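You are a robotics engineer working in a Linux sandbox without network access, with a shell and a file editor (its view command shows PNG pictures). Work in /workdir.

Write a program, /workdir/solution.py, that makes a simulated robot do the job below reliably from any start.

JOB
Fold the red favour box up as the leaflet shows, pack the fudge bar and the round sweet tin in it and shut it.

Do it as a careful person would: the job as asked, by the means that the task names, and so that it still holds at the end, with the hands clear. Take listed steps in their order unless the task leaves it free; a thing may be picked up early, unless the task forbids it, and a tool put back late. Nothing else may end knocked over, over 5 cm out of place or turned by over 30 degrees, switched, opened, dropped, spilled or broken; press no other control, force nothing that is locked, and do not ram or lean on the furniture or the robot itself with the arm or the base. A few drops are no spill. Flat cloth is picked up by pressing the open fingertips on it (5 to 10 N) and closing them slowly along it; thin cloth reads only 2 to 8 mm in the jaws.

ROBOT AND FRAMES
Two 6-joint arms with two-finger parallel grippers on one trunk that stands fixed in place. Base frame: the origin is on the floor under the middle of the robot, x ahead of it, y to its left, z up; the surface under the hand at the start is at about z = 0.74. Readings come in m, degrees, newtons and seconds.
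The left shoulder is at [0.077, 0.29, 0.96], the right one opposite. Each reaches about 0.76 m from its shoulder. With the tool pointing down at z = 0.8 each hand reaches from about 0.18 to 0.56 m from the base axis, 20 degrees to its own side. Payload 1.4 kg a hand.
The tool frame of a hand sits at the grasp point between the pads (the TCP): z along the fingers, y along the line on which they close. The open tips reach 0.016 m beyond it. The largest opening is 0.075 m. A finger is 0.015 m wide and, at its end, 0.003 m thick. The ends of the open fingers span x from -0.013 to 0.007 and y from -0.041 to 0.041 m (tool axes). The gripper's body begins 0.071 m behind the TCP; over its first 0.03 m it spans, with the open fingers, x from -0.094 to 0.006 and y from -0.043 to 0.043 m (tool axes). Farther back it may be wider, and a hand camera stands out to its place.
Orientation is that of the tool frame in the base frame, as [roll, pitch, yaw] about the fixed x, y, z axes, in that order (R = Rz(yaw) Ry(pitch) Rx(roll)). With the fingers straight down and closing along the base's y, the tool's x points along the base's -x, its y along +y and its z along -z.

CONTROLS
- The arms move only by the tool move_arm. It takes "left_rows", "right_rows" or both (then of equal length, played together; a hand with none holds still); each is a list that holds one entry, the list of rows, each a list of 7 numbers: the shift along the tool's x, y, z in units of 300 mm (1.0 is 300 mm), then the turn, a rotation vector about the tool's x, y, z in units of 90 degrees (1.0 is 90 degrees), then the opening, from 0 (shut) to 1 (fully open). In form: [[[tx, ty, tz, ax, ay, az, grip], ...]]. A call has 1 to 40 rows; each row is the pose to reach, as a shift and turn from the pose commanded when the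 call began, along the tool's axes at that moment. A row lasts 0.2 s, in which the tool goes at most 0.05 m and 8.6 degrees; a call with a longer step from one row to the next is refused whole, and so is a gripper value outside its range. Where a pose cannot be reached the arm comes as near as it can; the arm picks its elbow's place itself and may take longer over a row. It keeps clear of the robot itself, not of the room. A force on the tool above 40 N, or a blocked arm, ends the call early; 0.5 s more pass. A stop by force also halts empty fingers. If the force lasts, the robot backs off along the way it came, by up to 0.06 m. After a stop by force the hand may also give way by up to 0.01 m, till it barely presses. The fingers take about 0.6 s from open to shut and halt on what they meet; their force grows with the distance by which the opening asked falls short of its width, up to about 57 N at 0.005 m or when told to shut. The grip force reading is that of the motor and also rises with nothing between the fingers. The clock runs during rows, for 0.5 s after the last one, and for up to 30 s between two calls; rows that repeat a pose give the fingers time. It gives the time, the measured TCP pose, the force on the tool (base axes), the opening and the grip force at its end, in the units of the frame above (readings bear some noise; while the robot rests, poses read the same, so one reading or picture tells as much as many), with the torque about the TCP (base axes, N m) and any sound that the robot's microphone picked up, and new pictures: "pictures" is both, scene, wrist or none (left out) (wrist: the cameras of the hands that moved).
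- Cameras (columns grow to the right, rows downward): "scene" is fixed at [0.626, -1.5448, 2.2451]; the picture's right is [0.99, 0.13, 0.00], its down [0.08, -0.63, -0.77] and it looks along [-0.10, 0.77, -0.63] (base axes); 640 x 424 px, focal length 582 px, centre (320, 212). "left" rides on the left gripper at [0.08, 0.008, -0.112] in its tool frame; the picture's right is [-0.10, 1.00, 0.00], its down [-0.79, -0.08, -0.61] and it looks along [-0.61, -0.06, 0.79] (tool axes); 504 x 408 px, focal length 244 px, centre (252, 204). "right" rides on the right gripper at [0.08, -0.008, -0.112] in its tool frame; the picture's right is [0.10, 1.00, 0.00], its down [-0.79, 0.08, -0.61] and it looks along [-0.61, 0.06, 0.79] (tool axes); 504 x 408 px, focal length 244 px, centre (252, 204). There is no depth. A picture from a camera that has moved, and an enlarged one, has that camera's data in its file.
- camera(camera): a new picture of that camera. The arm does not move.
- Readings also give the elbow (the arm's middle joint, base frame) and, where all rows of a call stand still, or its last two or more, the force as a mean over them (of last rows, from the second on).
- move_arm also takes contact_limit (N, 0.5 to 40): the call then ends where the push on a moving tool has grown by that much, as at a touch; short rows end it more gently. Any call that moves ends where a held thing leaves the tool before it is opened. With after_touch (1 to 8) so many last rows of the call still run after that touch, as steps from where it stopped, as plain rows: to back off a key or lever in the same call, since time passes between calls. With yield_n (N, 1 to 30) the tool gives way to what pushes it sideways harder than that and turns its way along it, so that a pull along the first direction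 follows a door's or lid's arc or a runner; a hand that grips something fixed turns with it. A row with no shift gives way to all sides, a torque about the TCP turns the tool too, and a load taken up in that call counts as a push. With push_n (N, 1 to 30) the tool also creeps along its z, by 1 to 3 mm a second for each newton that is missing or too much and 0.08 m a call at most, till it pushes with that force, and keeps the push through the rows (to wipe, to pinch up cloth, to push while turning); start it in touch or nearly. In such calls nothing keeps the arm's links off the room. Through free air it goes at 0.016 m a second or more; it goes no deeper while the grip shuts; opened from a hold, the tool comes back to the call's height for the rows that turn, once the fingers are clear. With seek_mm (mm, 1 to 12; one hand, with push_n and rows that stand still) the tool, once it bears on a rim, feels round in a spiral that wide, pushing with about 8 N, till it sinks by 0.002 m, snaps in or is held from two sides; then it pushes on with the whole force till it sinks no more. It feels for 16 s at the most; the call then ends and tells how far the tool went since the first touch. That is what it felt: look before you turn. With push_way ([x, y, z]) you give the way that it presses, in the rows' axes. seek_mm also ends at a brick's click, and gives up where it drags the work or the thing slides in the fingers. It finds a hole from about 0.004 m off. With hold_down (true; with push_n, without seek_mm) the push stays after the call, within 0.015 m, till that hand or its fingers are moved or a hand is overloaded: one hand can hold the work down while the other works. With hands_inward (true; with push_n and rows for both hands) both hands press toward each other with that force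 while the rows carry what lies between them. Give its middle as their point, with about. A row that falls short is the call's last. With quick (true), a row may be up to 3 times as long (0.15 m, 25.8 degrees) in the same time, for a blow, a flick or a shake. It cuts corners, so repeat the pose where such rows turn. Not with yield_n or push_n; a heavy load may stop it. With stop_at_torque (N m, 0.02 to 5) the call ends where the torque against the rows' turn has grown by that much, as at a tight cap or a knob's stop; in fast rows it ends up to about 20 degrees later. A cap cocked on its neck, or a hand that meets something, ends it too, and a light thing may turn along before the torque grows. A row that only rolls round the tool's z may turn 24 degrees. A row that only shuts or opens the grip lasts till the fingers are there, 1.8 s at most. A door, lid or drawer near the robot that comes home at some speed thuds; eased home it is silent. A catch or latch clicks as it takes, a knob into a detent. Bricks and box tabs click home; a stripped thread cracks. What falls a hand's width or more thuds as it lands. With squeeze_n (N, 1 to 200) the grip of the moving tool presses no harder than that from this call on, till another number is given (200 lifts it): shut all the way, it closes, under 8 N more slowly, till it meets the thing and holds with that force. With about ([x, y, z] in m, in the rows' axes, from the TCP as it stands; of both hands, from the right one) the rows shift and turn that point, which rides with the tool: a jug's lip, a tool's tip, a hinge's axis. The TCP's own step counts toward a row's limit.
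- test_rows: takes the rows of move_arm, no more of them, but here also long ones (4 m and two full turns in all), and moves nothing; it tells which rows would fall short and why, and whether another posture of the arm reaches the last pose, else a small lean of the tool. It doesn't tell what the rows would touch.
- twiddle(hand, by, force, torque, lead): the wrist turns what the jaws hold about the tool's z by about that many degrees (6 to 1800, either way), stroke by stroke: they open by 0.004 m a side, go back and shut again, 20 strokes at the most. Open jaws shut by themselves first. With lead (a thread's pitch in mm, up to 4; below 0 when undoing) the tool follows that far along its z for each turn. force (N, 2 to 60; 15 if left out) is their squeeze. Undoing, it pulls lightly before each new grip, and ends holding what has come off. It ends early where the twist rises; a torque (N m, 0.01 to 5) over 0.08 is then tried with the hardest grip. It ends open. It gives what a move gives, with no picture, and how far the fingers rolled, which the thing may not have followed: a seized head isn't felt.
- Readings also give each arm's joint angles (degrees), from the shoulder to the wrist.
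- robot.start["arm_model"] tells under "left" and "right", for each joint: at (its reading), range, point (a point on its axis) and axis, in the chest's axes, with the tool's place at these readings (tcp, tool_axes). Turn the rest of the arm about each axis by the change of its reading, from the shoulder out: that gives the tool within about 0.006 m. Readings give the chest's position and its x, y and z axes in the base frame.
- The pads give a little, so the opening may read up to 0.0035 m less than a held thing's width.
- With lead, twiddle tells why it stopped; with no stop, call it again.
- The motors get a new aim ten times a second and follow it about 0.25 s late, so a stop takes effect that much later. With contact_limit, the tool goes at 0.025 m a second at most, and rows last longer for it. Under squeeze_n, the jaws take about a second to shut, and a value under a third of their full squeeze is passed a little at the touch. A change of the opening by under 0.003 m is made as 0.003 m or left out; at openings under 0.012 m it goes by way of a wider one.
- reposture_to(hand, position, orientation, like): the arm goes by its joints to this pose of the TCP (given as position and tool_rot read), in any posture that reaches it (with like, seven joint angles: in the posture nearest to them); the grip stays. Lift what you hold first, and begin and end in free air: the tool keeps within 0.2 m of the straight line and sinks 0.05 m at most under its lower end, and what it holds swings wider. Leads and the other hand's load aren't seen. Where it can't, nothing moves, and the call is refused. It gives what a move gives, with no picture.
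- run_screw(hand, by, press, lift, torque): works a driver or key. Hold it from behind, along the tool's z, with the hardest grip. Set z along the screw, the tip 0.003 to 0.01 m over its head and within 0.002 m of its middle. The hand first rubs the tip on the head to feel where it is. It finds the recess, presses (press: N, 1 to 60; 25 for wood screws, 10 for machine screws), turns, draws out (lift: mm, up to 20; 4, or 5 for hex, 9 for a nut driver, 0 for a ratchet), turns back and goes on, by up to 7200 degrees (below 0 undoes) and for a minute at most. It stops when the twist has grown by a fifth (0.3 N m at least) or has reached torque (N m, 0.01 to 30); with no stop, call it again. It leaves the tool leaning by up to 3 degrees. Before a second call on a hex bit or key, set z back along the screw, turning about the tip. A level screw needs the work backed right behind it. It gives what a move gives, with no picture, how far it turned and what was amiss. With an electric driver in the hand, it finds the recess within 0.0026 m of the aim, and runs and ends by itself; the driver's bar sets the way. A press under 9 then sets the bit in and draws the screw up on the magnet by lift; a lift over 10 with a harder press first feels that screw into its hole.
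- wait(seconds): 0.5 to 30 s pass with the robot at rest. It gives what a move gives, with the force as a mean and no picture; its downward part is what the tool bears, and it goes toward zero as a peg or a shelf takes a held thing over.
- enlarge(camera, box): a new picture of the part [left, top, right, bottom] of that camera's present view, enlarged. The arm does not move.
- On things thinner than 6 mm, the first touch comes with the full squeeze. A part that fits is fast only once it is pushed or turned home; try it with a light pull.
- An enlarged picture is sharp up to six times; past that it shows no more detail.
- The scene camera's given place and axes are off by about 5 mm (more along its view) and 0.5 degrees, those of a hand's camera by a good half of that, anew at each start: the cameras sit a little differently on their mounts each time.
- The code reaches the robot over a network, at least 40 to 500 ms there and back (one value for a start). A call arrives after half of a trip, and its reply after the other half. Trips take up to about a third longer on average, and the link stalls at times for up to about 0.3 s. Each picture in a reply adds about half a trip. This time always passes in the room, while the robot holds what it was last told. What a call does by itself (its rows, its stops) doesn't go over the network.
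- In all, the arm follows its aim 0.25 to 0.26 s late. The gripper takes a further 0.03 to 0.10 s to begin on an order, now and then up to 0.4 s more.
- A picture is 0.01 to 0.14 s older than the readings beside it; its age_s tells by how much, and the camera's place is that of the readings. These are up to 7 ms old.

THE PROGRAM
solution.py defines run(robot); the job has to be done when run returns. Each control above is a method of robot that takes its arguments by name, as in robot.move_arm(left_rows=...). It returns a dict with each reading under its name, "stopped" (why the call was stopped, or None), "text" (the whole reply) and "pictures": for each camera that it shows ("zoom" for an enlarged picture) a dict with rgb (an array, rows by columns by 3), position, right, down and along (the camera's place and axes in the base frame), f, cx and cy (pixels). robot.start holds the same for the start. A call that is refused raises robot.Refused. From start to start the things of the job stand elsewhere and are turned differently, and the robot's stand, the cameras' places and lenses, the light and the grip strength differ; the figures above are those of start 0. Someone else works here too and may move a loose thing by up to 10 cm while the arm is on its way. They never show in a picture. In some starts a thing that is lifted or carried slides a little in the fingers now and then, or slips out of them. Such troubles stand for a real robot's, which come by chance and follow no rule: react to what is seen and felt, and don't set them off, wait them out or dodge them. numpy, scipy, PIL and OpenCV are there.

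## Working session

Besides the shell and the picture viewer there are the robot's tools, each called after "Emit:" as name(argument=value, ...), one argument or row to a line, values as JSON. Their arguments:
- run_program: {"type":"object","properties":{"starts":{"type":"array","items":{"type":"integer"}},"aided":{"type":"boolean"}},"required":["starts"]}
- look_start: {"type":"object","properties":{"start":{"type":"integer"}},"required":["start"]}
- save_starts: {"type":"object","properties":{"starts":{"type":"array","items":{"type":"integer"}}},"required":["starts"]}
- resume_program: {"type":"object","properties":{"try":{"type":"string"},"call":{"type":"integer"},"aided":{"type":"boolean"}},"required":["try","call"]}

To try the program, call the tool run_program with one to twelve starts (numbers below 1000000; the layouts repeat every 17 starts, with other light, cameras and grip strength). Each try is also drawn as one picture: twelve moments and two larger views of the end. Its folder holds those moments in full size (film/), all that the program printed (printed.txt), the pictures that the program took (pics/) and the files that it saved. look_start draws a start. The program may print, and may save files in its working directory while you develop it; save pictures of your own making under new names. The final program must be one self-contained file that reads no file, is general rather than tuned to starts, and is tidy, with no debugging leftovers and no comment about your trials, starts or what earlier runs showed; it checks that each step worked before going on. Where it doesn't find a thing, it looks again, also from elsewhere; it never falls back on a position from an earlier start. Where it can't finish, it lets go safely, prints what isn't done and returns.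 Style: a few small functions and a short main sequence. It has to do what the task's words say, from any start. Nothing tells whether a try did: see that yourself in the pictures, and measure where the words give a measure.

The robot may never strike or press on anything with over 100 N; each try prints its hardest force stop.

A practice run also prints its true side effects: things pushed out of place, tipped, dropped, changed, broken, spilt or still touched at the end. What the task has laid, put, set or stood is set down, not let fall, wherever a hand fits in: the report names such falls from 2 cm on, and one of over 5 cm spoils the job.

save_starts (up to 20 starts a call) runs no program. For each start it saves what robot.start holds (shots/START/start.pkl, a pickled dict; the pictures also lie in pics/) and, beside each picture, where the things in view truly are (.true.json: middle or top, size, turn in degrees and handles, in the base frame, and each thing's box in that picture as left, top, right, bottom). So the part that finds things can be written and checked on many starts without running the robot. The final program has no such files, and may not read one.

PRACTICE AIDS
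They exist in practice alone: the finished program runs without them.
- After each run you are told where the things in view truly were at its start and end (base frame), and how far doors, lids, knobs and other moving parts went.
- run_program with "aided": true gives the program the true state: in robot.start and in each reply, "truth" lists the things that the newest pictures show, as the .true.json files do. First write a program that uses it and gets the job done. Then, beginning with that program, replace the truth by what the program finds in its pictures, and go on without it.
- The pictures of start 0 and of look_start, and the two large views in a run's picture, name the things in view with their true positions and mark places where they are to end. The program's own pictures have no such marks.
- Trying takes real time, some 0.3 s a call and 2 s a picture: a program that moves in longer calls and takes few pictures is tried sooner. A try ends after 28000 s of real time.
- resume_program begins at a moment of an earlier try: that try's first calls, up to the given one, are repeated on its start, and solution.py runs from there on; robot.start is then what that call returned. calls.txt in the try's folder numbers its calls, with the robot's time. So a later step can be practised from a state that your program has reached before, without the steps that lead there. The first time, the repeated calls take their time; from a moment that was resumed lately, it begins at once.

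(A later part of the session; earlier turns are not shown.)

```bash
cd /workdir/dev; cat sim.py; cat harness.py; cat go.py; cat dbg.py; cat last.sh
```

```text
"""Local MuJoCo stand-in for the robot API (dev only)."""
import mujoco,pickle,json,sys,copy
from scipy.spatial import ConvexHull
from PIL import Image
exec(open('/workdir/dev/src/a_geom.py').read())
import util
LINKS=[(T[:3,3],a) for T,a in zip(LINK_SHIFTS,LINK_AXES)]
KP=np.array([400,400,400,22,15,15.]);KD=np.array([25,25,18,1.2,.7,.3]);DEAD=np.array([.05,.25,.2,.5,.55,.5])
def S(v): return ' '.join(f'{x:.6g}' for x in np.ravel(v))
def quat(T): return S(np.roll(Rotation.from_matrix(T[:3,:3]).as_quat(),1))
def prism(o,t=CARD/2): return np.r_[o+t*Z,o-t*Z]
def boxv(c,h): return np.array([np.add(c,np.multiply(h,(a,b,d))) for a in(-1,1) for b in(-1,1) for d in(-1,1)])
def cyl(a,b,r,n=10):
    a,b=np.array(a,float),np.array(b,float);u=unit(np.cross(b-a,[.3,.5,.8]));v=unit(np.cross(b-a,u))
    return np.array([p+r*(u*cos(t)+v*sin(t)) for p in(a,b) for t in np.arange(n)*360/n])
SECT=[(16,-5,4.7,0,2.2),(13,-7.5,6.1,0,2.5),(-71,-75,7,1.5,17.5),(-10,-24,5.5,2,5.4),(-43,-62,6,2.5,19),(-71,-62,6,3,20),(-43,-62,5,3,18),(-52,-94,5,3,20),(-71,-94,5,3,20)]
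def fing(i,j,sd): return np.array([(x,sd*y,z) for z,x0,x1,y0,y1 in SECT[i:j+1] for x in(x0,x1) for y in(y0,y1)])/1000
RED=(200,55,45);DARK=(60,58,56)
class Refused(Exception): pass
class Sim:
    Refused=Refused
    def __init__(s,n,box=None,K=1.3,yld=32,mu=.7,mucard=.4,rho=.45,seed=None,err=1):
        rng=s.rng=np.random.default_rng(n if seed is None else seed);st=util.start(n%17);tr=util.truth(n%17);s.yld=np.radians(yld)
        b=tr['red favour box'];box=box or (*b['centre'][:2],b['yaw'])
        s.vis=[];A=[];s.sc=st['pictures']['scene']
        def mesh(body,v,col,name=None,cls='hand',draw=True):
            k=len(A);A.append(f'<mesh name="m{k}" vertex="{S(v)}"/>')
            if draw: s.vis.append((body,v,col))
            return f'<geom name="{name or body}#{k}" type="mesh" mesh="m{k}" class="{cls}"/>'
        def bx(body,c,h,col,cls,name=None,draw=True):
            A.append('')
            if draw: s.vis.append((body,boxv(c,h),col))
            return f'<geom name="{name or body}#{len(A)-1}" type="box" pos="{S(c)}" size="{S(h)}" class="{cls}"/>'
        def cap(body,a,b,r,col,name):
            A.append('');s.vis.append((body,cyl(a,b,r),col));return f'<geom name="{name}#{len(A)-1}" type="capsule" fromto="{S([a,b])}" size="{r}" class="hand"/>'
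        def panel(nm):
            p=PANELS[nm];o=p.outline;g=''
            if nm=='floor':
                s.vis.append((nm,prism(o),RED));g=bx(nm,(0,0,0),(.099,.0665,.0014),RED,'card',draw=False)
                for sd in(1,-1):
                    g+=bx(nm,(sd*.106,0,0),(.0022,.0665,.0014),RED,'card',draw=False)
                    for y,h in((0,.02),(.058,.0085),(-.058,.0085)): g+=bx(nm,(sd*.1014,y,0),(.0024,h,.0014),RED,'card',draw=False)
                head=f'<body name="floor" pos="{box[0]} {box[1]} {TABLE+CARD/2}" quat="{quat(pose(turn=box[2]*Z))}"><freejoint name="floor"/>'
            else:
                if len(o)==4:
                    s.vis.append((nm,prism(o),RED));h=np.ptp(o,axis=0)/2+CARD/2*Z
                    if 'inner' in nm:h[1]=.0615
                    g=bx(nm,(o.max(0)+o.min(0))/2,h,RED,'card',draw=False)
                else: g=mesh(nm,prism(o),RED,cls='card')
                if 'inner' in nm:
                    for y in(.0348,-.0348): g+=bx(nm,(np.sign(o[0,0])*.245,y,0),(.0015,.0135,.0012),(220,200,190),'card')
                l=apply(inv(p.hinge),o);k=K*np.ptp(l[abs(l[:,1])<1e-4,0])
                head=f'<body name="{nm}"><joint name="{nm}" pos="{S(p.hinge[:3,3])}" axis="{S(p.hinge[:3,0])}" stiffness="{k}" damping="{k*.03}" frictionloss="{k*.085}" solimpfriction=".999 .9999 .001" solreffriction=".004 1" armature="4e-5" range="{-4 if "ear" in nm else -1} 171"/>'
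            return head+g+''.join(panel(c) for c in PANELS if PANELS[c].parent==nm)+'</body>'
        s.off={};s.shift={};s.mount={};s.tmount={};arms='';act=''
        for h in FOOT:
            s.off[h]=np.r_[rng.normal(0,.15,3),rng.normal(0,1.8,3)]*err;s.shift[h]=np.r_[np.radians(s.off[h][3])*.24,0,0]+rng.normal(0,.002,3)*err
            T=pose(st[h+'_position'],Rotation.from_euler('xyz',st[h+'_tool_rot'],degrees=True).as_rotvec(degrees=True));p=st['pictures'][h]
            s.mount[h]=inv(T)@pose(p['position'],Rotation.from_matrix(np.stack([p['right'],p['down'],p['along']],1)).as_rotvec(degrees=True))
            s.tmount[h]=s.mount[h]@pose(rng.normal(0,.0025,3)*err,rng.normal(0,.2,3)*err)
            a='';H=h[0].upper()
            for i,(sh,ax) in enumerate(LINKS):
                nm=f'{h}{i}';a+=f'<body name="{nm}" gravcomp="1" pos="{S(FOOT[h]+s.shift[h] if i==0 else sh)}"><inertial pos="{S(CENTRES[i])}" mass="{max(.2,MASSES[i])}" diaginertia=".002 .002 .002"/><joint name="{nm}" axis="{S(ax)}" damping="{KD[i]}" armature=".01" frictionloss="{np.radians(DEAD[i])*KP[i]*rng.uniform(.8,1.25)}" solimpfriction=".999 .9999 .001" solreffriction=".004 1"/>'
                act+=f'<position name="{nm}" joint="{nm}" kp="{KP[i]}"/>'
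                if i==1:a+=cap(nm,(0,0,.05),(0,0,.264),.035,(225,225,225),H+'upper')
                if i==2:a+=cap(nm,(-.06,0,.04),(-.06,0,.245),.032,(225,225,225),H+'fore')
                if i==3:a+=cap(nm,(-.045,0,.01),(-.06,0,.074),.03,DARK,H+'wrist')
                if i==4:a+=cap(nm,(0,0,-.01),(0,0,.06),.03,DARK,H+'motor')
            a+=f'<body name="{h}" gravcomp="1" pos="{S(-WRIST)}">'+bx(h,(-.044,0,-.086),(.05,.043,.015),DARK,'hand',H+'rails')+bx(h,(.04,0,-.116),(.045,.012,.005),DARK,'hand',H+'bracket',False)
            a+=mesh(h,apply(s.mount[h],boxv((0,0,-.012),(.021,.021,.012)))*(1,1,1)-s.mount[h][1,3]*Y,DARK,H+'camera')
            for sd in(1,-1):
                nm=f'{h}f{sd}';a+=f'<body name="{nm}" gravcomp="1"><inertial pos="0 0 -.05" mass=".07" diaginertia="1e-4 1e-4 1e-4"/><joint name="{nm}" type="slide" axis="0 {sd} 0" range="0 .0375" damping="40" armature="1"/>'+''.join(mesh(nm,fing(i,j,sd),DARK,H+f'f{sd:+d}'[:2]+t) for i,j,t in((0,2,''),(3,5,'mid'),(6,8,'top')))+'</body>'
            arms+=a+'</body>'*7;act+=f'<position name="{h}g" joint="{h}f1" kp="45600" forcerange="-114 114"/>'
        f,t=tr['fudge bar'],tr['round sweet tin'];mid=(np.array(f['centre'])+t['centre'])/2;d=np.subtract(f['centre'],t['centre'])
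        items=f'<body name="board" pos="{S(mid[:2])} .7445" euler="0 0 {np.degrees(np.arctan2(d[1],d[0]))}"><freejoint/>'+bx('board',(0,0,0),(.11,.07,.0045),(225,190,130),'item')+'</body>'
        items+=f'<body name="fudge" pos="{S(f["centre"][:2])} .7585" euler="0 0 {f["yaw"]}"><freejoint name="fudge"/>'+bx('fudge',(0,0,0),(.045,.022,.0095),(205,220,235),'item')+'</body>'
        items+=f'<body name="tin" pos="{S(t["centre"][:2])} .759"><freejoint name="tin"/>'+mesh('tin',cyl((0,0,-.01),(0,0,.01),.027,20),(30,30,70),cls='item')+'</body>'
        blank=panel('floor');xml=f'''<mujoco><option timestep=".002" integrator="implicitfast" cone="elliptic" impratio="30" tolerance="1e-7"/>
<default><geom solref=".005 1" solimp=".98 .999 .0005"/><default class="card"><geom density="{rho/CARD}" friction="{mucard}"/></default><default class="item"><geom density="800" friction=".5"/></default><default class="hand"><geom density="1" friction="{mu}" contype="2" conaffinity="1"/></default></default>
<asset>{''.join(A)}</asset><worldbody><geom name="table#" type="plane" pos="0 0 {TABLE}" size="2 2 1" friction=".4"/>{bx('world',(-.03,0,.88),(.16,.47,.04),(30,30,30),'item','beam')}{blank}{arms}{items}</worldbody>
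<equality><joint joint1="leftf1" joint2="leftf-1" solref=".004 1" solimp=".99 .999 .001"/><joint joint1="rightf1" joint2="rightf-1" solref=".004 1" solimp=".99 .999 .001"/></equality><actuator>{act}</actuator></mujoco>'''
        m=s.m=mujoco.MjModel.from_xml_string(xml);d=s.d=mujoco.MjData(m)
        s.ci=np.array([m.joint(c).qposadr[0] for c in CREASES]);s.qi={h:np.array([m.joint(f'{h}{i}').qposadr[0] for i in range(6)]) for h in FOOT};s.ai={h:m.actuator(h+'0').id for h in FOOT}
        s.cmd={};s.q={};s.g={h:JAWS for h in FOOT};s.gnow=dict(s.g);s.touch={};s.hook=None
        for h in FOOT:
            s.cmd[h]=pose(st[h+'_position'],Rotation.from_euler('xyz',st[h+'_tool_rot'],degrees=True).as_rotvec(degrees=True));s.q[h]=joints_for(h,s.cmd[h])
            d.qpos[s.qi[h]]=d.ctrl[s.ai[h]:s.ai[h]+6]=np.radians(s.q[h]+s.off[h])
            for sd in(1,-1): d.joint(f'{h}f{sd}').qpos=JAWS/2
        s.faces=[]
        for body,v,col in s.vis:
            Hh=ConvexHull(v);E=np.unique(Hh.equations.round(5),axis=0)
            for e in E:
                P=v[abs(v@e[:3]+e[3])<3e-5]
                if len(P)<3: continue
                u=unit(P[0]-P.mean(0));P=P[np.argsort(np.arctan2((P-P.mean(0))@np.cross(e[:3],u),(P-P.mean(0))@u))];c=col
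                if col==RED and abs(e[2])<.5:
                    mid=P.mean(0)*(1,1,0)+e[:3]*.001
                    if not any(((mid-o.outline)*np.cross(np.roll(o.outline,-1,0)-o.outline,Z)).sum(1).max()<0 for o in PANELS.values()): c=(105,75,55)
                if body=='tin' and e[2]>.5:c=(235,235,235)
                s.faces.append((m.body(body).id,P,e[:3],np.array(c)))
        s.step(.1);s.start=s.reply();s.start['pictures']={c:s.picture(c) for c in('scene','left','right')}
    def step(s,dt,to={}):
        m,d=s.m,s.d;n=max(1,round(dt/.01));q0={h:s.q[h].copy() for h in FOOT}
        for k in range(n):
            for h in FOOT:
                if h in to: s.q[h]=q0[h]+(to[h]-q0[h])*(k+1)/n
                a=s.ai[h];d.ctrl[a:a+6]+=(np.radians(s.q[h]+s.off[h])-d.ctrl[a:a+6])*.09
                s.gnow[h]+=np.clip(s.g[h]-s.gnow[h],-.00125,.00125);d.ctrl[a+6]=s.gnow[h]/2-(.003 if s.gnow[h]==0 else 0)
            mujoco.mj_step(m,d,5)
            m.qpos_spring[s.ci]=np.clip(m.qpos_spring[s.ci],.67*(d.qpos[s.ci]-s.yld),d.qpos[s.ci]+1.1*s.yld)
            if k%10==9:
                for key,f in s.contacts().items(): s.touch[key]=max(s.touch.get(key,0),norm(f))
        if s.hook: s.hook(s)
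    def contacts(s):
        m,d=s.m,s.d;o={};f=np.zeros(6)
        for i in np.nonzero((m.geom_contype[d.contact.geom]==2).any(1))[0]:
            c=d.contact[i];mujoco.mj_contactForce(m,d,i,f);a,b=[m.geom(g).name.split('#')[0] for g in c.geom];sg=1
            if m.geom_contype[c.geom[0]]!=2:a,b,sg=b,a,-1
            o[a,b]=o.get((a,b),0)+sg*f[:3]@c.frame.reshape(3,3)
        return o
    def body(s,n):
        b=s.d.body(n);T=pose(b.xpos);T[:3,:3]=b.xmat.reshape(3,3);return T
    def links(s,h): return link_poses(h,np.degrees(s.d.qpos[s.qi[h]])-s.off[h])
    def wrench(s,h): return np.r_[-sum([f for (a,b),f in s.contacts().items() if a[0]==h[0].upper()],np.zeros(3)),0,0,0]
    def reply(s,stopped=None,text=''):
        r=dict(stopped=stopped,text=text,clock=s.d.time)
        for h in FOOT:
            T=s.links(h)[-1];w=s.wrench(h)
            r.update({h+'_position':T[:3,3].round(4).tolist(),h+'_tool_rot':Rotation.from_matrix(T[:3,:3]).as_euler('xyz',degrees=True).round(1).tolist(),h+'_ft_force':w[:3].tolist(),h+'_torque':w[3:].tolist(),
                      h+'_gripper_width':round(2*float(s.d.joint(h+'f1').qpos[0]),4),h+'_grip_force':round(abs(s.d.actuator_force[s.ai[h]+6])/2,1)})
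        r['truth']=[dict(name='red favour box '+c,now=float(np.degrees(s.d.qpos[i]))) for c,i in zip(CREASES,s.ci)]
        for b,n in(('floor','red favour box'),('fudge','fudge bar'),('tin','round sweet tin')):
            B=s.body(b);r['truth'].append(dict(name=n,centre=B[:3,3].tolist(),yaw=np.degrees(np.arctan2(B[1,0],B[0,0])),tilt=round(np.degrees(np.arccos(min(1,B[2,2]))))))
        return r
    def move_arm(s,left_rows=None,right_rows=None,squeeze_n=None,pictures=None):
        R={h:np.array(r[0]) for h,r in(('left',left_rows),('right',right_rows)) if r};C=dict(s.cmd);stopped=None;text=''
        for h,r in R.items():
            P=[np.eye(4)]+[pose(x[:3]*.3,x[3:6]*90) for x in r]
            if len(r)>40 or any(norm((a-b)[:3,3])>.05 or norm(turn_of(inv(a)@b))>8.6 for a,b in zip(P,P[1:])): raise Refused('step')
            if squeeze_n: s.m.actuator_forcerange[s.ai[h]+6,0]=-2*min(57,squeeze_n)
        s.step(.1)
        for k in range(len(r)):
            to={}
            for h,r in R.items():
                T=C[h]@pose(r[k,:3]*.3,r[k,3:6]*90);to[h]=np.clip(joints_for(h,T),LOWEST-1,HIGHEST+1);s.cmd[h]=link_poses(h,to[h])[-1];s.g[h]=r[k,6]*JAWS
                if abs(s.cmd[h]-T).max()>.003: text='approached as far as the arm can'
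            s.step(.2,to)
            for h in R:
                if norm(s.wrench(h)[:3])>40: stopped=f'force {s.wrench(h)[:3].round()}';s.cmd[h]=s.links(h)[-1];s.q[h]=joints_for(h,s.cmd[h])
            if stopped or text: break
        s.step(.5);return s.reply(stopped,text)
    def reposture_to(s,hand,position,orientation):
        s.cmd[hand]=pose(position,Rotation.from_euler('xyz',orientation,degrees=True).as_rotvec(degrees=True));q=joints_for(hand,s.cmd[hand])
        s.step(.1+abs(q-s.q[hand]).max()/60,{hand:q});s.step(.4);return s.reply()
    def wait(s,seconds): s.step(seconds);return s.reply()
    def camera(s,camera): s.step(.1);return dict(s.reply(),pictures={camera:s.picture(camera)})
    def enlarge(s,camera,box): return dict(s.reply(),pictures={'zoom':s.picture(camera,box)})
    def picture(s,c,box=None):
        if c=='scene':
            p=s.sc;C=pose(p['position']);C[:3,:3]=np.stack([p['right'],p['down'],p['along']],1);Ct=C;f,W,H=p['f'],640,424
        else: C=s.links(c)[-1]@s.mount[c];Ct=s.body(c)@s.tmount[c];f,W,H=243.6,504,408
        cx,cy=W/2,H/2
        if box: k=W/(box[2]-box[0]);f*=k;cx=(cx-box[0])*k;cy=(cy-box[1])*k;H=round((box[3]-box[1])*k)
        return dict(rgb=s.render(Ct,f,cx,cy,W,H),position=C[:3,3],right=C[:3,0],down=C[:3,1],along=C[:3,2],f=f,cx=cx,cy=cy)
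    def render(s,C,f,cx,cy,W,H,ss=2):
        f,cx,cy,W,H=f*ss,cx*ss,cy*ss,W*ss,H*ss;I=inv(C);u=((np.arange(W)+.5-cx)/f).astype(np.float32);v=((np.arange(H)+.5-cy)/f).astype(np.float32)
        im=np.empty((H,W,3),np.uint8);im[:]=(170,182,184);zb=np.zeros((H,W),np.float32);TT={};sun=I[:3,:3]@unit(np.array([-.3,-.4,1]))
        for b,P,n,col in s.faces:
            if b not in TT: TT[b]=I@s.body(b)
            T=TT[b];n=T[:3,:3]@n;P=P@T[:3,:3].T+T[:3,3];dd=n@P[0]
            if dd>-1e-6 or P[:,2].max()<.02: continue
            if P[:,2].min()<.02:
                Q=[]
                for a,c in zip(P,np.roll(P,-1,0)):
                    if a[2]>=.02:Q.append(a)
                    if (a[2]<.02)!=(c[2]<.02):Q.append(a+(c-a)*(.02-a[2])/(c[2]-a[2]))
                P=np.array(Q)
            U=P[:,:2]/P[:,2:]*f+(cx-.5,cy-.5);lo=np.maximum(U.min(0),0).astype(int);hi=np.minimum(U.max(0)+2,(W,H)).astype(int)
            if (hi<=lo).any(): continue
            M=np.zeros((hi-lo)[::-1],np.uint8);cv2.fillConvexPoly(M,((U-lo)*16).round().astype(np.int32),1,shift=4)
            n32=(n/dd).astype(np.float32);w=np.minimum(n32[0]*u[None,lo[0]:hi[0]]+n32[1]*v[lo[1]:hi[1],None]+n32[2],np.float32(1/P[:,2].min()));z=zb[lo[1]:hi[1],lo[0]:hi[0]];M=(M>0)&(w>z);z[M]=w[M]
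            im[lo[1]:hi[1],lo[0]:hi[0]][M]=col*(.7+.3*(n@sun))
        return cv2.resize(im,(W//ss,H//ss),interpolation=cv2.INTER_AREA)
    def view(s,eye,at,f=700,W=400,H=300):
        z=unit(np.subtract(at,eye));x=unit(np.cross(z,Z));C=pose(eye);C[:3,:3]=np.stack([x,np.cross(z,x),z],1);return s.render(C,f,W/2,H/2,W,H)
    def set_angles(s,a):
        for k,v in a.items():
            for c,i in zip(CREASES,s.ci):
                if k in c: s.d.qpos[i]=np.radians(v);s.m.qpos_spring[i]=np.radians(max(0,v-4))
        s.step(.3)

# ================= dev harness
import builtins,pickle,base64,zlib,traceback,time
from PIL import Image
np.set_printoptions(precision=1,suppress=True,linewidth=200)
_log=open('log.txt','w');DEV=dict(n=0,T={},k=0,shots=[])
def print(*a): builtins.print(*a,file=_log,flush=True)
def LOCAL(rig): return type(rig.robot).__name__=='Sim'
def abbr(n): return ''.join(w[0] for w in n.split())
_call=Rig.call
def _logged(rig,control,**kw):
    r=_call(rig,control,**kw);DEV['n']+=1;DEV['rig']=rig
    for x in r.get('truth',[]): DEV['T'][x['name'].replace('red favour box ','')]=dict(x,n=DEV['n'])
    for l in r.get('text','').split('\n'):
        if l and not l.startswith(('clock','left_','right_','chest')) and not any(k in l for k in('joints allow','as was asked','its own','taken','stops so far')): print('  NOTE',DEV['n'],l[:200])
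    if r.get('stopped') and LOCAL(rig): print('  STOP',r['stopped'])
    return r
Rig.call=_logged
def tbox():
    b=DEV['T']['red favour box'];return pose(b['centre'],b['yaw']*Z)
def tang(c): return DEV['T'].get(c,{}).get('now',0)
def tstr(every=False):
    if 'red favour box' not in DEV['T']: return ''
    b=DEV['T']['red favour box'];old=DEV.setdefault('old',{});o=f"[{b['centre'][0]*1000:.0f} {b['centre'][1]*1000:.0f} {b['centre'][2]*1000-741.4:.0f} {b['yaw']:.0f} {b.get('tilt')}]"
    for c in CREASES:
        if abs(tang(c)-(0 if every else old.get(c,0)))>1.4: o+=f" {abbr(c)}:{tang(c):.0f}";old[c]=tang(c)
    return o
def show(arm,tag='',pt=(0,0,TIP)):
    rig=arm.rig;B=inv(rig.box);t=''
    if LOCAL(rig): t=' '.join(f"{a}/{abbr(b) if b!='table' else 'T'}={f:.0f}" for (a,b),f in rig.robot.touch.items() if f>.3);rig.robot.touch.clear()
    I=lambda v:' '.join(str(int(round(x))) for x in v)
    print(DEV['n'],tag,arm.hand[0],'tip',I(apply(B@arm.tool,pt)*1000),'err',I((apply(B@arm.tool,pt)-apply(B@arm.goal,pt))*1000),'F',I(B[:3,:3]@rig.readings[arm.hand+'_ft_force']),f"w{arm.width*1000:.1f}/{rig.readings[arm.hand+'_grip_force']:.0f}",tstr(),t)
def save(im,name=None):
    DEV['k']+=1;Image.fromarray(im).save(f"{name or 'z'}{DEV['k']}.png")
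def zoom(rig,at=(0,0,.05),half=.16,eye=(.5,-.3,.35)):
    P=apply(rig.box,at)
    if LOCAL(rig): return save(rig.robot.view(apply(rig.box,np.add(at,eye)),P,150*norm(eye)/half))
    p=DEV['scene'];d=P-p['position'];z=d@p['along'];u=p['cx']+p['f']*(d@p['right'])/z;v=p['cy']+p['f']*(d@p['down'])/z;w=p['f']*half/z
    save(rig.call('enlarge',camera='scene',box=[int(max(0,u-w*1.3)),int(max(0,v-w)),int(min(640,u+w*1.3)),int(min(424,v+w))])['pictures']['zoom']['rgb'])
def overlay(t,shot,x,due,ok):
    im=shot.rgb.copy()
    for q,o in zip(project(shot,t.edges(shot,x)[0])[due],ok[due]): cv2.circle(im,tuple(q.round().astype(int).tolist()),1,(0,255,0) if o else (0,0,255),-1)
    return im
_shoot=Arm.shoot
def _kept(arm):
    s=_shoot(arm);t=arm.rig.tracker
    pickle.dump(dict(shot=tuple(s._replace(rgb=cv2.imencode('.png',s.rgb)[1])),state=t.state,doubt=t.doubt,mounts=t.mounts,T=DEV['T'],n=DEV['n']),open(f"shot{DEV['n']:03d}.pkl",'wb'));return s
Arm.shoot=_kept
def mark(rig,name):
    st=dict(dev={k:v for k,v in DEV.items() if k!='rig'},tracker=rig.tracker.__dict__,arms=[{k:v for k,v in a.__dict__.items() if k!='rig'} for a in rig.arms],
            rig={k:v for k,v in rig.__dict__.items() if k not in('robot','readings','left','right','arms','tracker')},readings={k:v for k,v in rig.readings.items() if k not in('pictures','truth','arm_model')})
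    pickle.dump(st,open(f'mark_{name}.pkl','wb'));print('MARK',name,DEV['n'],f"t={rig.readings['clock']:.0f}",tstr(True))
    if LOCAL(rig): pickle.dump(rig.robot,open(f'sim_{name}.pkl','wb'))
def restore(robot,st):
    rig=Rig.__new__(Rig);rig.__dict__.update(st['rig']);rig.robot=robot;rig.readings=st['readings'];rig.tracker=Tracker.__new__(Tracker);rig.tracker.__dict__.update(st['tracker']);DEV.update(st['dev']);DEV['k']=0
    rig.left,rig.right=rig.arms=Arm.__new__(Arm),Arm.__new__(Arm)
    for a,d in zip(rig.arms,st['arms']): a.__dict__.update(d);a.rig=rig
    return rig
def run(robot):
    if RESUME: rig=restore(robot,pickle.loads(zlib.decompress(base64.b64decode(RESUME))))
    else:
        rig=Rig(robot);DEV['scene']={k:v for k,v in robot.start['pictures']['scene'].items() if k!='rgb'}
        for x in robot.start.get('truth',[]): DEV['T'][x['name'].replace('red favour box ','')]=x
    try:
        for name in TODO: globals()['st_'+name](rig);mark(rig,name)
    except Exception: print(traceback.format_exc(-3)[-600:]);show(rig.left);show(rig.right);zoom(rig)
_follow=Arm.follow
def _checked(arm,rows,**o):
    q=np.array([r[0] for r in rows]);m=np.minimum(q-LOWEST,HIGHEST-q).min(0)
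    if m.min()<0: print('  LIMIT',arm.hand,m)
    return _follow(arm,rows,**o)
Arm.follow=_checked
"""go.py real|local START stage,stage [from=mark[@rundir]] [k=v sim options]"""
import sys,os,glob,zlib,base64,pickle,re,time
os.environ['OPENBLAS_NUM_THREADS']='1'
sys.path.insert(0,'/workdir/dev')
mode,start,todo=sys.argv[1],int(sys.argv[2]),sys.argv[3].split(',');opt=dict(a.split('=',1) for a in sys.argv[4:])
frm=opt.pop('from',None);cols=int(opt.pop('cols',4));exp=opt.pop('exp','exp.py');quiet=opt.pop('q',0);wd=opt.pop('wd',f'/tmp/loc{start}');res=''
if frm:
    if mode=='local': f=f'{wd}/mark_{frm}.pkl'
    else: f=sorted(glob.glob(f"/workdir/runs/{frm.split('@')[1] if '@' in frm else ''}*_start{start}/mark_{frm.split('@')[0]}.pkl"))[-1]
    res=base64.b64encode(zlib.compress(open(f,'rb').read())).decode()
    if mode=='real': print('resume try',f.split('/')[-2],'call',pickle.load(open(f,'rb'))['dev']['n'])
src=''.join(open(f).read() for f in sorted(glob.glob('/workdir/dev/src/*.py')))+open('/workdir/dev/harness.py').read()+open('/workdir/dev/'+exp).read()+f'\nTODO={todo!r}\nRESUME={res!r}\n'+opt.pop('set','')+'\n'
if mode=='real': open('/workdir/solution.py','w').write(src);sys.exit()
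import sim,util
os.makedirs(wd,exist_ok=True);os.chdir(wd)
for f in glob.glob('*.png'): os.remove(f)
open('prog.py','w').write(src);t0=time.time()
robot=pickle.load(open(f'sim_{frm}.pkl','rb')) if frm else sim.Sim(start,**{k:eval(v) for k,v in opt.items()})
G={};exec(compile(src,wd+'/prog.py','exec'),G);G['run'](robot)
if not quiet:
    print(open('log.txt').read(),f'real {time.time()-t0:.0f}s')
    f=sorted(glob.glob('z*.png'),key=lambda s:int(re.findall(r'\d+',s)[0]))
    if f: util.montage(f,cols,'/workdir/pics/z.png')
exec(open('/workdir/dev/exp.py').read())
_go=Rig.call
def _c(rig,control,**kw):
    s=rig.robot
    def hook(s):
        DEV['h']=DEV.get('h',0)+1
        if DEV['h']%EVERY==0:
            zoom(rig,AT,HALF,EYE);W=inv(s.body('floor'))
            print('   ',np.degrees(s.d.qpos[s.qi[HAND]]).round(),(apply(W@s.body(HAND),TIP*Z)*1000).round(),*[f"{abbr(c)}:{v:.0f}" for c,v in zip(CREASES,np.degrees(s.d.qpos[s.ci])) if abbr(c) in WATCH],*[f"{a}/{abbr(b)}={norm(f):.0f}" for (a,b),f in s.contacts().items() if a[0]==HAND[0].upper() and norm(f)>.3])
    s.hook=hook if DEV['n']+1 in CALLS else None
    r=_go(rig,control,**kw);s.hook=None
    if DEV['n']>=max(CALLS): raise SystemExit
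    return r
Rig.call=_c;EVERY=3;AT=(0,.05,.06);HALF=.2;EYE=(-.1,.7,.35);HAND='left';WATCH=[]
_run=run
def run(robot):
    try:_run(robot)
    except SystemExit: pass
#!/bin/bash
# print last run's output and make a montage of its z*.png
d=$(ls -d /workdir/runs/* | sort -V | tail -1); echo $d
[ -z "$Q" ] && cut -c1-${W:-260} $d/log.txt
cd /workdir/dev; python3 -c "
from util import *
import re
f=sorted(glob.glob('$d/z*.png'),key=lambda s:[int(x) for x in re.findall(r'\d+',os.path.basename(s))])
if f: montage(f,${1:-3},'/workdir/pics/z.png',${2:-1})
"
```

```bash
cd /workdir/dev; cat src/b_vision.py; ls /workdir /workdir/runs /workdir/pics | head -120
```

```text
# ---------------------------------------------------------------- seeing the box

Shot = namedtuple("Shot", "hand joints width rgb focal centre")
FLOOR, ANGLES, JITTER = slice(0, 6), slice(6, 22), slice(22, 28)
ERRORS = {"left": slice(28, 52), "right": slice(52, 76)}
ERROR_SPREAD = np.r_[0.01, 0.005, 0.004, 0.4, 0.7, 0.3, [0.4] * 3, [2.5] * 3,
                     0.001, 0.05, 0.1, 0.4, 0.6, 0.001, [0.003] * 3, [0.25] * 3]
JITTER_SPREAD = np.r_[[0.0006] * 3, [0.13] * 3]
FINGER_OUTLINE = np.array([(7, 19, -43.3), (6.5, 7.5, -14.9), (6.1, 2.4, 13.3), (4.7, 2.2, 16), (3.6, 0.2, 16),
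                           (-11.1, -0.1, 7.8), (-45.3, 1.6, -33.1)]) / 1000


def dots_along(corners, spacing):
    """Evenly spaced points on a polyline, and its direction at each."""
    dots = [(a + (b - a) * (i + 0.5) / n, unit(b - a)) for a, b in zip(corners, corners[1:])
            for n in [max(1, round(norm(b - a) / spacing))] for i in range(n)]
    return np.array(dots).transpose(1, 0, 2)


def rim_of(name):
    """Points round a panel, the way out at each, and whether it is a cut edge rather than a crease."""
    outline = PANELS[name].outline
    points, along = dots_along(np.r_[outline, outline[:1]], 0.008)
    out = np.cross(along, Z)
    joined = [other for other in PANELS if name == PANELS[other].parent or other == PANELS[name].parent]
    return points, out, ~np.any([covers(other, points + 0.001 * out) for other in joined], 0)


def covers(name, points):
    outline = PANELS[name].outline
    out = np.cross(np.roll(outline, -1, 0) - outline, Z)
    return (points @ out.T < (outline * out).sum(1)).all(1)


RIMS = {name: rim_of(name) for name in PANELS}
RIM_PANEL = np.concatenate([[name] * len(rim[0]) for name, rim in RIMS.items()])
RIM_CUT = np.concatenate([rim[2] for rim in RIMS.values()])


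def redness(rgb):
    r, g, b = np.moveaxis(rgb.astype(np.float32), -1, 0)
    return (r - g - np.maximum(g - b, 0)) / (r + g + 20)


def project(shot, points):
    return points[..., :2] / np.maximum(points[..., 2:], 0.005) * shot.focal + shot.centre


def rays_at(shot, pixels):
    return np.concatenate([(pixels - shot.centre) / shot.focal, np.ones_like(pixels[..., :1])], -1)


def sample(image, pixels):
    """The image's values at a two-dimensional array of pixels; NaN outside it."""
    return cv2.remap(np.float32(image), np.float32(pixels), None, cv2.INTER_LINEAR, borderValue=(np.nan,) * 3)


def depth_of_box(poses, rays):
    """How far along each ray the box lies, for panel poses in the camera's frame."""
    depth = np.full(len(rays), np.inf)
    for name, T in poses.items():
        far = T[:3, 3] @ T[:3, 2] / (rays @ T[:3, 2] + 1e-12)
        hit = (far > 0) & (far < depth) & covers(name, apply(inv(T), rays * far[:, None]))
        depth[hit] = far[hit]
    return depth


def edge_offsets(strength, steps):
    """Where each row of edge strengths peaks, and whether it has a clear peak."""
    strength = np.nan_to_num(strength).clip(0)
    peak = (strength * (1 - 0.5 * abs(steps) / abs(steps).max())).argmax(1)
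    weight = strength**2 * (abs(np.arange(len(steps)) - peak[:, None]) <= 3)
    return weight @ steps / (weight.sum(1) + 1e-9), weight.max(1) > 6**2


class Tracker:
    """A Kalman filter for the box's pose, its crease angles and the errors of both arms and their cameras.

    It is fed with the edges of the box and of the fingers in the hand cameras' pictures.
    """

    def __init__(self, mounts):
        self.mounts = mounts
        self.state = np.zeros(76)
        self.state[2] = TABLE + CARD / 2
        spread = np.r_[0.02, 0.02, 0.0002, 0.05, 0.05, 4, [0.1] * 16, JITTER_SPREAD, ERROR_SPREAD, ERROR_SPREAD]
        self.doubt = np.diag(spread**2)

    def box(self, state=None):
        x = self.state if state is None else state
        return pose(x[:3], x[5] * Z) @ pose(turn=(x[3], x[4], 0))

    def angle(self, crease):
        return self.state[ANGLES][CREASES.index(crease)]

    def tool(self, hand, joints):
        return true_tool(hand, joints, self.state[ERRORS[hand]])

    def reset(self, index, spread, value=None):
        """Forget what was known of these entries of the state."""
        index = np.arange(len(self.state))[index]
        self.doubt[index] = self.doubt[:, index] = 0
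        self.doubt[index, index] = np.square(spread)
        if value is not None:
            self.state[index] = value

    def camera(self, shot, state):
        errors, jitter = state[ERRORS[shot.hand]], state[JITTER]
        tool = true_tool(shot.hand, shot.joints, errors) @ pose(jitter[:3], jitter[3:])
        return tool, self.mounts[shot.hand] @ pose(errors[18:21], errors[21:])

    def panels_seen(self, shot, state):
        tool, mount = self.camera(shot, state)
        return panel_poses(inv(tool @ mount) @ self.box(state), state[ANGLES]), mount

    def edges(self, shot, state):
        """Points on the rims of the visible faces and of the fingers, and their directions (camera frame)."""
        poses, mount = self.panels_seen(shot, state)
        points, along = [], []
        for name, T in poses.items():
            face = -np.sign(T[:3, 3] @ T[:3, 2])
            points.append(apply(T, RIMS[name][0] + face * CARD / 2 * Z))
            along.append(face * RIMS[name][1] @ np.array([T[:3, 1], -T[:3, 0], T[:3, 2]]))
        dots, ways = dots_along(FINGER_OUTLINE, 0.005)
        for side in (1, -1):
            points.append(apply(inv(mount), (dots + shot.width / 2 * Y) * (1, side, 1)))
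            along.append(side * ways * (1, side, 1) @ mount[:3, :3])
        return np.concatenate(points), np.concatenate(along), poses

    def match(self, shot, state, reach):
        """Look within `reach` pixels of each expected edge point for the real edge."""
        points, along, poses = self.edges(shot, state)
        pixels = project(shot, points)
        out = unit(project(shot, points + 0.001 * along) - pixels) @ np.array([[0, 1], [-1, 0]])
        n = len(RIM_PANEL)
        through = np.array([poses[name][:3, 2] for name in RIM_PANEL])
        through *= np.sign((through * points[:n]).sum(1, keepdims=True)) * CARD
        cut_width = ((project(shot, points[:n] + through) - pixels[:n]) * out[:n]).sum(1)
        behind = depth_of_box(poses, rays_at(shot, pixels[:n] + (5 + cut_width.clip(0))[:, None] * out[:n]))
        hidden = np.minimum(depth_of_box(poses, rays_at(shot, pixels[:n] - out[:n])), behind) < points[:n, 2] - 0.008
        inside = (abs(pixels / shot.centre - 1) < 0.98).all(1) & (points[:, 2] > 0.04)
        due = inside & np.r_[~hidden & (np.isinf(behind) | RIM_CUT & (cut_width > 1.2)),
                             np.full(len(points) - n, shot.width > 0.07)]
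        steps = np.arange(-reach - 6, reach + 6.1, 0.5)
        rgb = sample(shot.rgb, pixels[:, None] + steps[:, None] * out[:, None])
        red, level, chroma = redness(rgb), rgb[..., 0], rgb[..., 0] - rgb[..., 1]

        def at(values, shift):
            return values[:, 12 + shift:values.shape[1] - 12 + shift]

        leaves_card = (at(red, -4) > 0.2) & (at(level, 12) > 0.5 * at(level, -4))
        leaves_card[:n] &= np.where(np.isinf(behind)[:, None], at(red, 12)[:n] < 0.12, at(red, 12)[:n] > 0.2)
        leaves_finger = (at(red, -5) < 0.2) & (at(level, 4) > 1.6 * at(level, -4))
        strength = np.r_[((at(chroma, -1) - at(chroma, 1)) * leaves_card)[:n],
                         ((at(level, 1) - at(level, -1)) * leaves_finger)[n:]]
        offset, clear = edge_offsets(strength, steps[12:-12])
        return due, due & clear, offset, out

    def slopes(self, shot, state):
        """How the edge points' pixels change with each entry of the state."""
        base = project(shot, self.edges(shot, state)[0])
        slopes = np.zeros((*base.shape, len(state)))
        for i in np.r_[:JITTER.stop, ERRORS[shot.hand]]:
            slopes[..., i] = (project(shot, self.edges(shot, state + 1e-5 * np.eye(len(state))[i])[0]) - base) / 1e-5
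        return slopes

    def fit(self, shot, guess):
        """The state near `guess` that fits the picture, its covariance, and the edge points due and confirmed."""
        state, prior = guess, inv(self.doubt)
        for reach in (40, 25, 14, 8, 5, 3, 3):
            due, seen, offset, out = self.match(shot, state, reach)
            J = np.einsum("ni,nij->nj", out, self.slopes(shot, state))[seen]
            step = np.zeros(len(state))
            for _ in range(4):
                weight = 1 / ((reach / 4)**2 + 3 * (offset[seen] - J @ step)**2)
                doubt = inv(prior + J.T * weight @ J)
                step = doubt @ (J.T @ (weight * offset[seen]) + prior @ (guess - state))
            state = state + step
        return state, doubt, due, seen & (abs(offset) < 1.5)


/workdir:
dev
pics
runs
shots
solution.py
start0

/workdir/pics:
blank.png
lay.png
m0.png
m1.png
z.png

/workdir/runs:
002_start4
003_start5
004_start5
005_start4
006_start14
007_start14
008_start9
009_start9
010_start9
011_start11
011_start14
011_start7
012_start13
013_start13
014_start13
015_start13
016_start16
017_start16
018_start16
019_start16
020_start15
021_start15
022_start15
023_start15
024_start15
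025_start15
026_start15
```

View /workdir/start0/pics/000_scene.png

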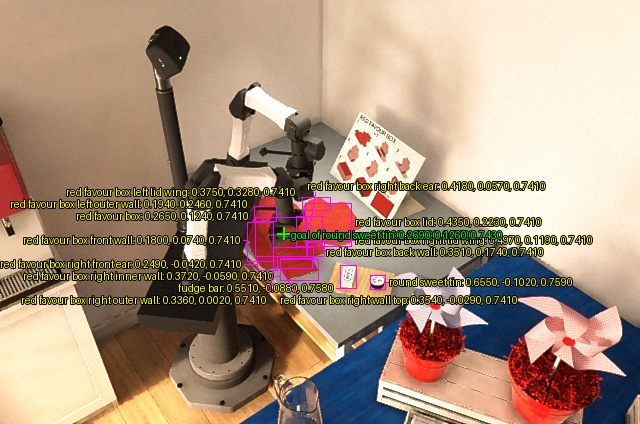

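```bash
cd /workdir/dev; python3 - <<'E'
s=open('exp.py').read()
s=s.replace("((-175,205,35),18),((-165,205,6),18),((-135,205,4),40)","((-175,215,35),18),((-165,215,6),18),((-135,216,4),40)")
s=s.replace("for x,k,l in((-125,5,1),(-97,10,4),(-97,22,10),(-97,36,16),(-97,52,20),(-97,66,22)):","for x,y,k,l in((-125,218,5,1),(-97,220,10,4),(-97,222,22,10),(-97,225,36,16),(-97,228,52,20),(-97,230,66,22)):").replace("np.array((x,202,-1.4))","np.array((x,y,-1.4))").replace("/.135,JAWS","/.16,JAWS").replace("(-78,198)","(-80,233)")
s+='''
def hold_front(b,x,away):
    rig=b.rig;c='front wall';P=rig.panels();H=P[c]@PANELS[c].hinge
    A=np.concatenate([H@tips_at((x,.03,0),closing_along(g*Z)) for g in(1,-1)])
    A=A[A[:,:3,2]@H[:3,:3]@(sin(away),cos(away),0)<-cos(9)]
    cost=b.strain(Step(A,P,-10*Z,0,True))[1].sum(0);T=A[cost.argmin()];print('hold',b.hand[0],cost.min().round(),(T[:3,0]@rig.box[:3,:3]).round(1))
    b.travel(pose(.055*H[:3,1])@T,jaws=.045);b.move([T,T],jaws=[.045,0]);show(b,'closed');k=settle(b,c);bend(b,c,[90],k,force=-3*Z);settle(b,c)
def let_go(b): T=b.tool;b.move([T,T,pose(.06*Z)@T],jaws=[0,.04,.04])
def side_wall(a,side,s):
    rig=a.rig;b=rig.other(a);sync(rig);B=rig.box;out=s*B[:3,0];n=f'{side} inner wall';G=b.goal
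    def make(sg):
        S=[finger(apply(B,np.array((s*x,0,z))/1000),out,0,100,rig.panels(chain(side,*k)),0*Z,sg) for x,z,k in((268,22,(0,0,0)),(216,20,(22,0,0)))]
        for x,k,off,jaws,tol,f in((214,(30,3,2),3,0,100,(0,1)),(212,(45,5,4),0,0,70,(-1,1)),(212,(60,8,6),0,0.02,60,(-1,0)),(212,(80,15,13),0,.06,45,(-2,-1)),(213,(92,30,27),0,.07,30,(-2,-3)),(214,(92,47,43),0,.06,20,(-2,-4)),(216,(92,62,56),0,.045,0,(-1,-5))):
            P=rig.panels(k and chain(side,*k));S.append(finger(apply(P[n],np.array((s*x,0,-1.4-off))/1000),out,jaws,tol,P,f[0]*out+f[1]*Z,sg))
        for x,z,jaws,k,f in((76,36,.036,(72,66),-5),(82,26,.028,(80,73),-5),(100,24,.01,(90,90),-5)):
            S.append(finger(apply(B,np.array((s*x,0,z))/1000),out,jaws,0,rig.panels(chain(side,90,*k)),f*Z,sg))
        return S
    S,P=either(a,make,side);dirs(rig,P);a.travel(P[0],jaws=0)
    E=B@pose(-s*.108*X);b.move([pose(.003*Z)@E@spin(Y,-s*7)@inv(E)@G]);show(b,'tilted')
    go(a,S,P,1,2);show(a,'under');zoom(rig,(s*.1,0,.04),.2,(s*.05,-.4,.1))
    b.move([G,G],force=[0*Z,-15*Z])
    for i,j in((2,5),(5,7),(7,8),(8,9),(9,10),(10,11),(11,12)):
        go(a,S,P,i,j)
        if LOCAL(rig): j>7 and zoom(rig,(s*.1,0,.04),.08,(-s*.05,-.2,.07))
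        else: b.shoot();save(a.shoot().rgb)
        show(a,j)
    a.move([P[-1]]*3,force=-6*Z,jaws=0);show(a,'nipped');zoom(rig,(s*.1,0,.04),.08,(-s*.05,-.2,.07))
    a.move([P[-1],pose(.06*Z)@P[-1]@pose(-.01*Z)],jaws=.04);look(a,not LOCAL(rig));show(a,'free')
def st_hl(rig): sync(rig);hold_front(rig.left,.055,20)
def st_sr(rig): side_wall(rig.right,'right',1)
def st_hr(rig): let_go(rig.left);park(rig.left);sync(rig);hold_front(rig.right,-.055,-20)
def st_sl(rig): side_wall(rig.left,'left',-1)
'''
open('exp.py','w').write(s)
E
python3 go.py local 15 hl,sr from=ears
```

```text
hold l 2.0 [-0.9  0.1 -0.4]
47 closed l tip -55 -75 30 err 0 0 1 F -1 -3 8 w2.4/57 [381 230 -0 -90 0] Lf+/f=9 Lf-/f=13 Lf+/fw=63 Lf-/fw=63
settle [380.8 229.9] -90.0 74 [381 230 -0 -90 0] fw:74 bw:72 rfe:77 rbe:76 lfe:74 lbe:73 llw:33
settle [383.4 229.8] -90.1 89 [383 230 -0 -90 0] fw:89 bw:72 rfe:77 rbe:76 lfe:74 lbe:73 llw:33
MARK hl 48 t=121 [383 230 -0 -90 0] fw:89 bw:72 rfe:77 rbe:76 lfe:74 lbe:73 llw:33
plan right r
[[ 9  9  9  9  7  6  4  2  0  0  0  0]
 [ 1  1  2  1  1 -1 -2 -4 -6 -5 -5 -4]
 [ 5  5  3  5  7  8  9  9  8  9  9  9]]
50 tilted l tip -60 -67 40 err -1 0 0 F 0 -1 0 w2.3/57 [383 232 12 -90 5] fw:87 low:5 Lf+/fw=75 Lf-/fw=76
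51 under r tip 218 1 19 err 2 1 -1 F 3 0 1 w-1.8/47 [383 239 4 -90 4] fw:85 row:7 rwt:6 riw:6 low:1 Lf+/fw=75 Lf-/fw=74 Rf+/riw=6
53 5 r tip 160 0 86 err 0 0 0 F 2 1 1 w20.0/0 [387 234 -0 -90 0] fw:88 rfe:84 row:43 rwt:27 riw:23 Lf+/fw=71 Lf-/fw=71 Rf+/riw=5
54 7 r tip 106 1 77 err -2 -1 0 F 1 0 2 w70.0/0 [385 235 -0 -90 0] rfe:88 rbe:84 row:74 rwt:47 riw:33 Lf+/fw=63 Lf-/fw=63 Rf+/riw=2
55 8 r tip 90 0 66 err -7 -2 2 F 1 0 5 w60.0/0 [385 235 -0 -90 0] rbe:95 row:79 rwt:53 riw:43 Lf+/fw=59 Lf-/fw=59 Rf+/riw=5
56 9 r tip 80 -1 63 err -11 -1 12 F 4 -6 20 w45.5/6 [385 236 -0 -90 0] rfe:90 rbe:112 row:91 rwt:33 riw:66 Lf+/fw=63 Lf-/fw=63 Rf+/riw=26 Rf-/row=11
57 10 r tip 82 -1 63 err -12 -1 27 F 7 -12 41 w39.6/41 [385 236 -0 -90 0] rbe:106 rwt:5 riw:97 Lf+/fw=58 Lf-/fw=58 Rf-/row=46 Rf+/riw=65 Rf-/rwt=10
  STOP force [-15. -10.  54.]
Traceback (most recent call last):
  File "/tmp/loc15/prog.py", line 479, in move
    self.follow(rows, **options)
    ~~~~~~~~~~~^^^^^^^^^^^^^^^^^
  File "/tmp/loc15/prog.py", line 709, in _checked
    return _follow(arm,rows,**o)
  File "/tmp/loc15/prog.py", line 504, in follow
    raise Failed(f"the {self.hand} hand was stopped on its way")
Failed: the right hand was stopped on its way

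58  l tip -61 -66 29 err -6 1 -2 F -2 0 14 w2.3/57 [385 236 0 -89 0] rwt:2 riw:100 Lf+/fw=59 Lf-/fw=58 Rf-/row=60 Rf-/rwt=15 Rf+/riw=73
58  r tip 83 0 64 err 0 0 0 F 8 0 6 w36.3/57 [385 236 0 -89 0] 
 real 13s
```

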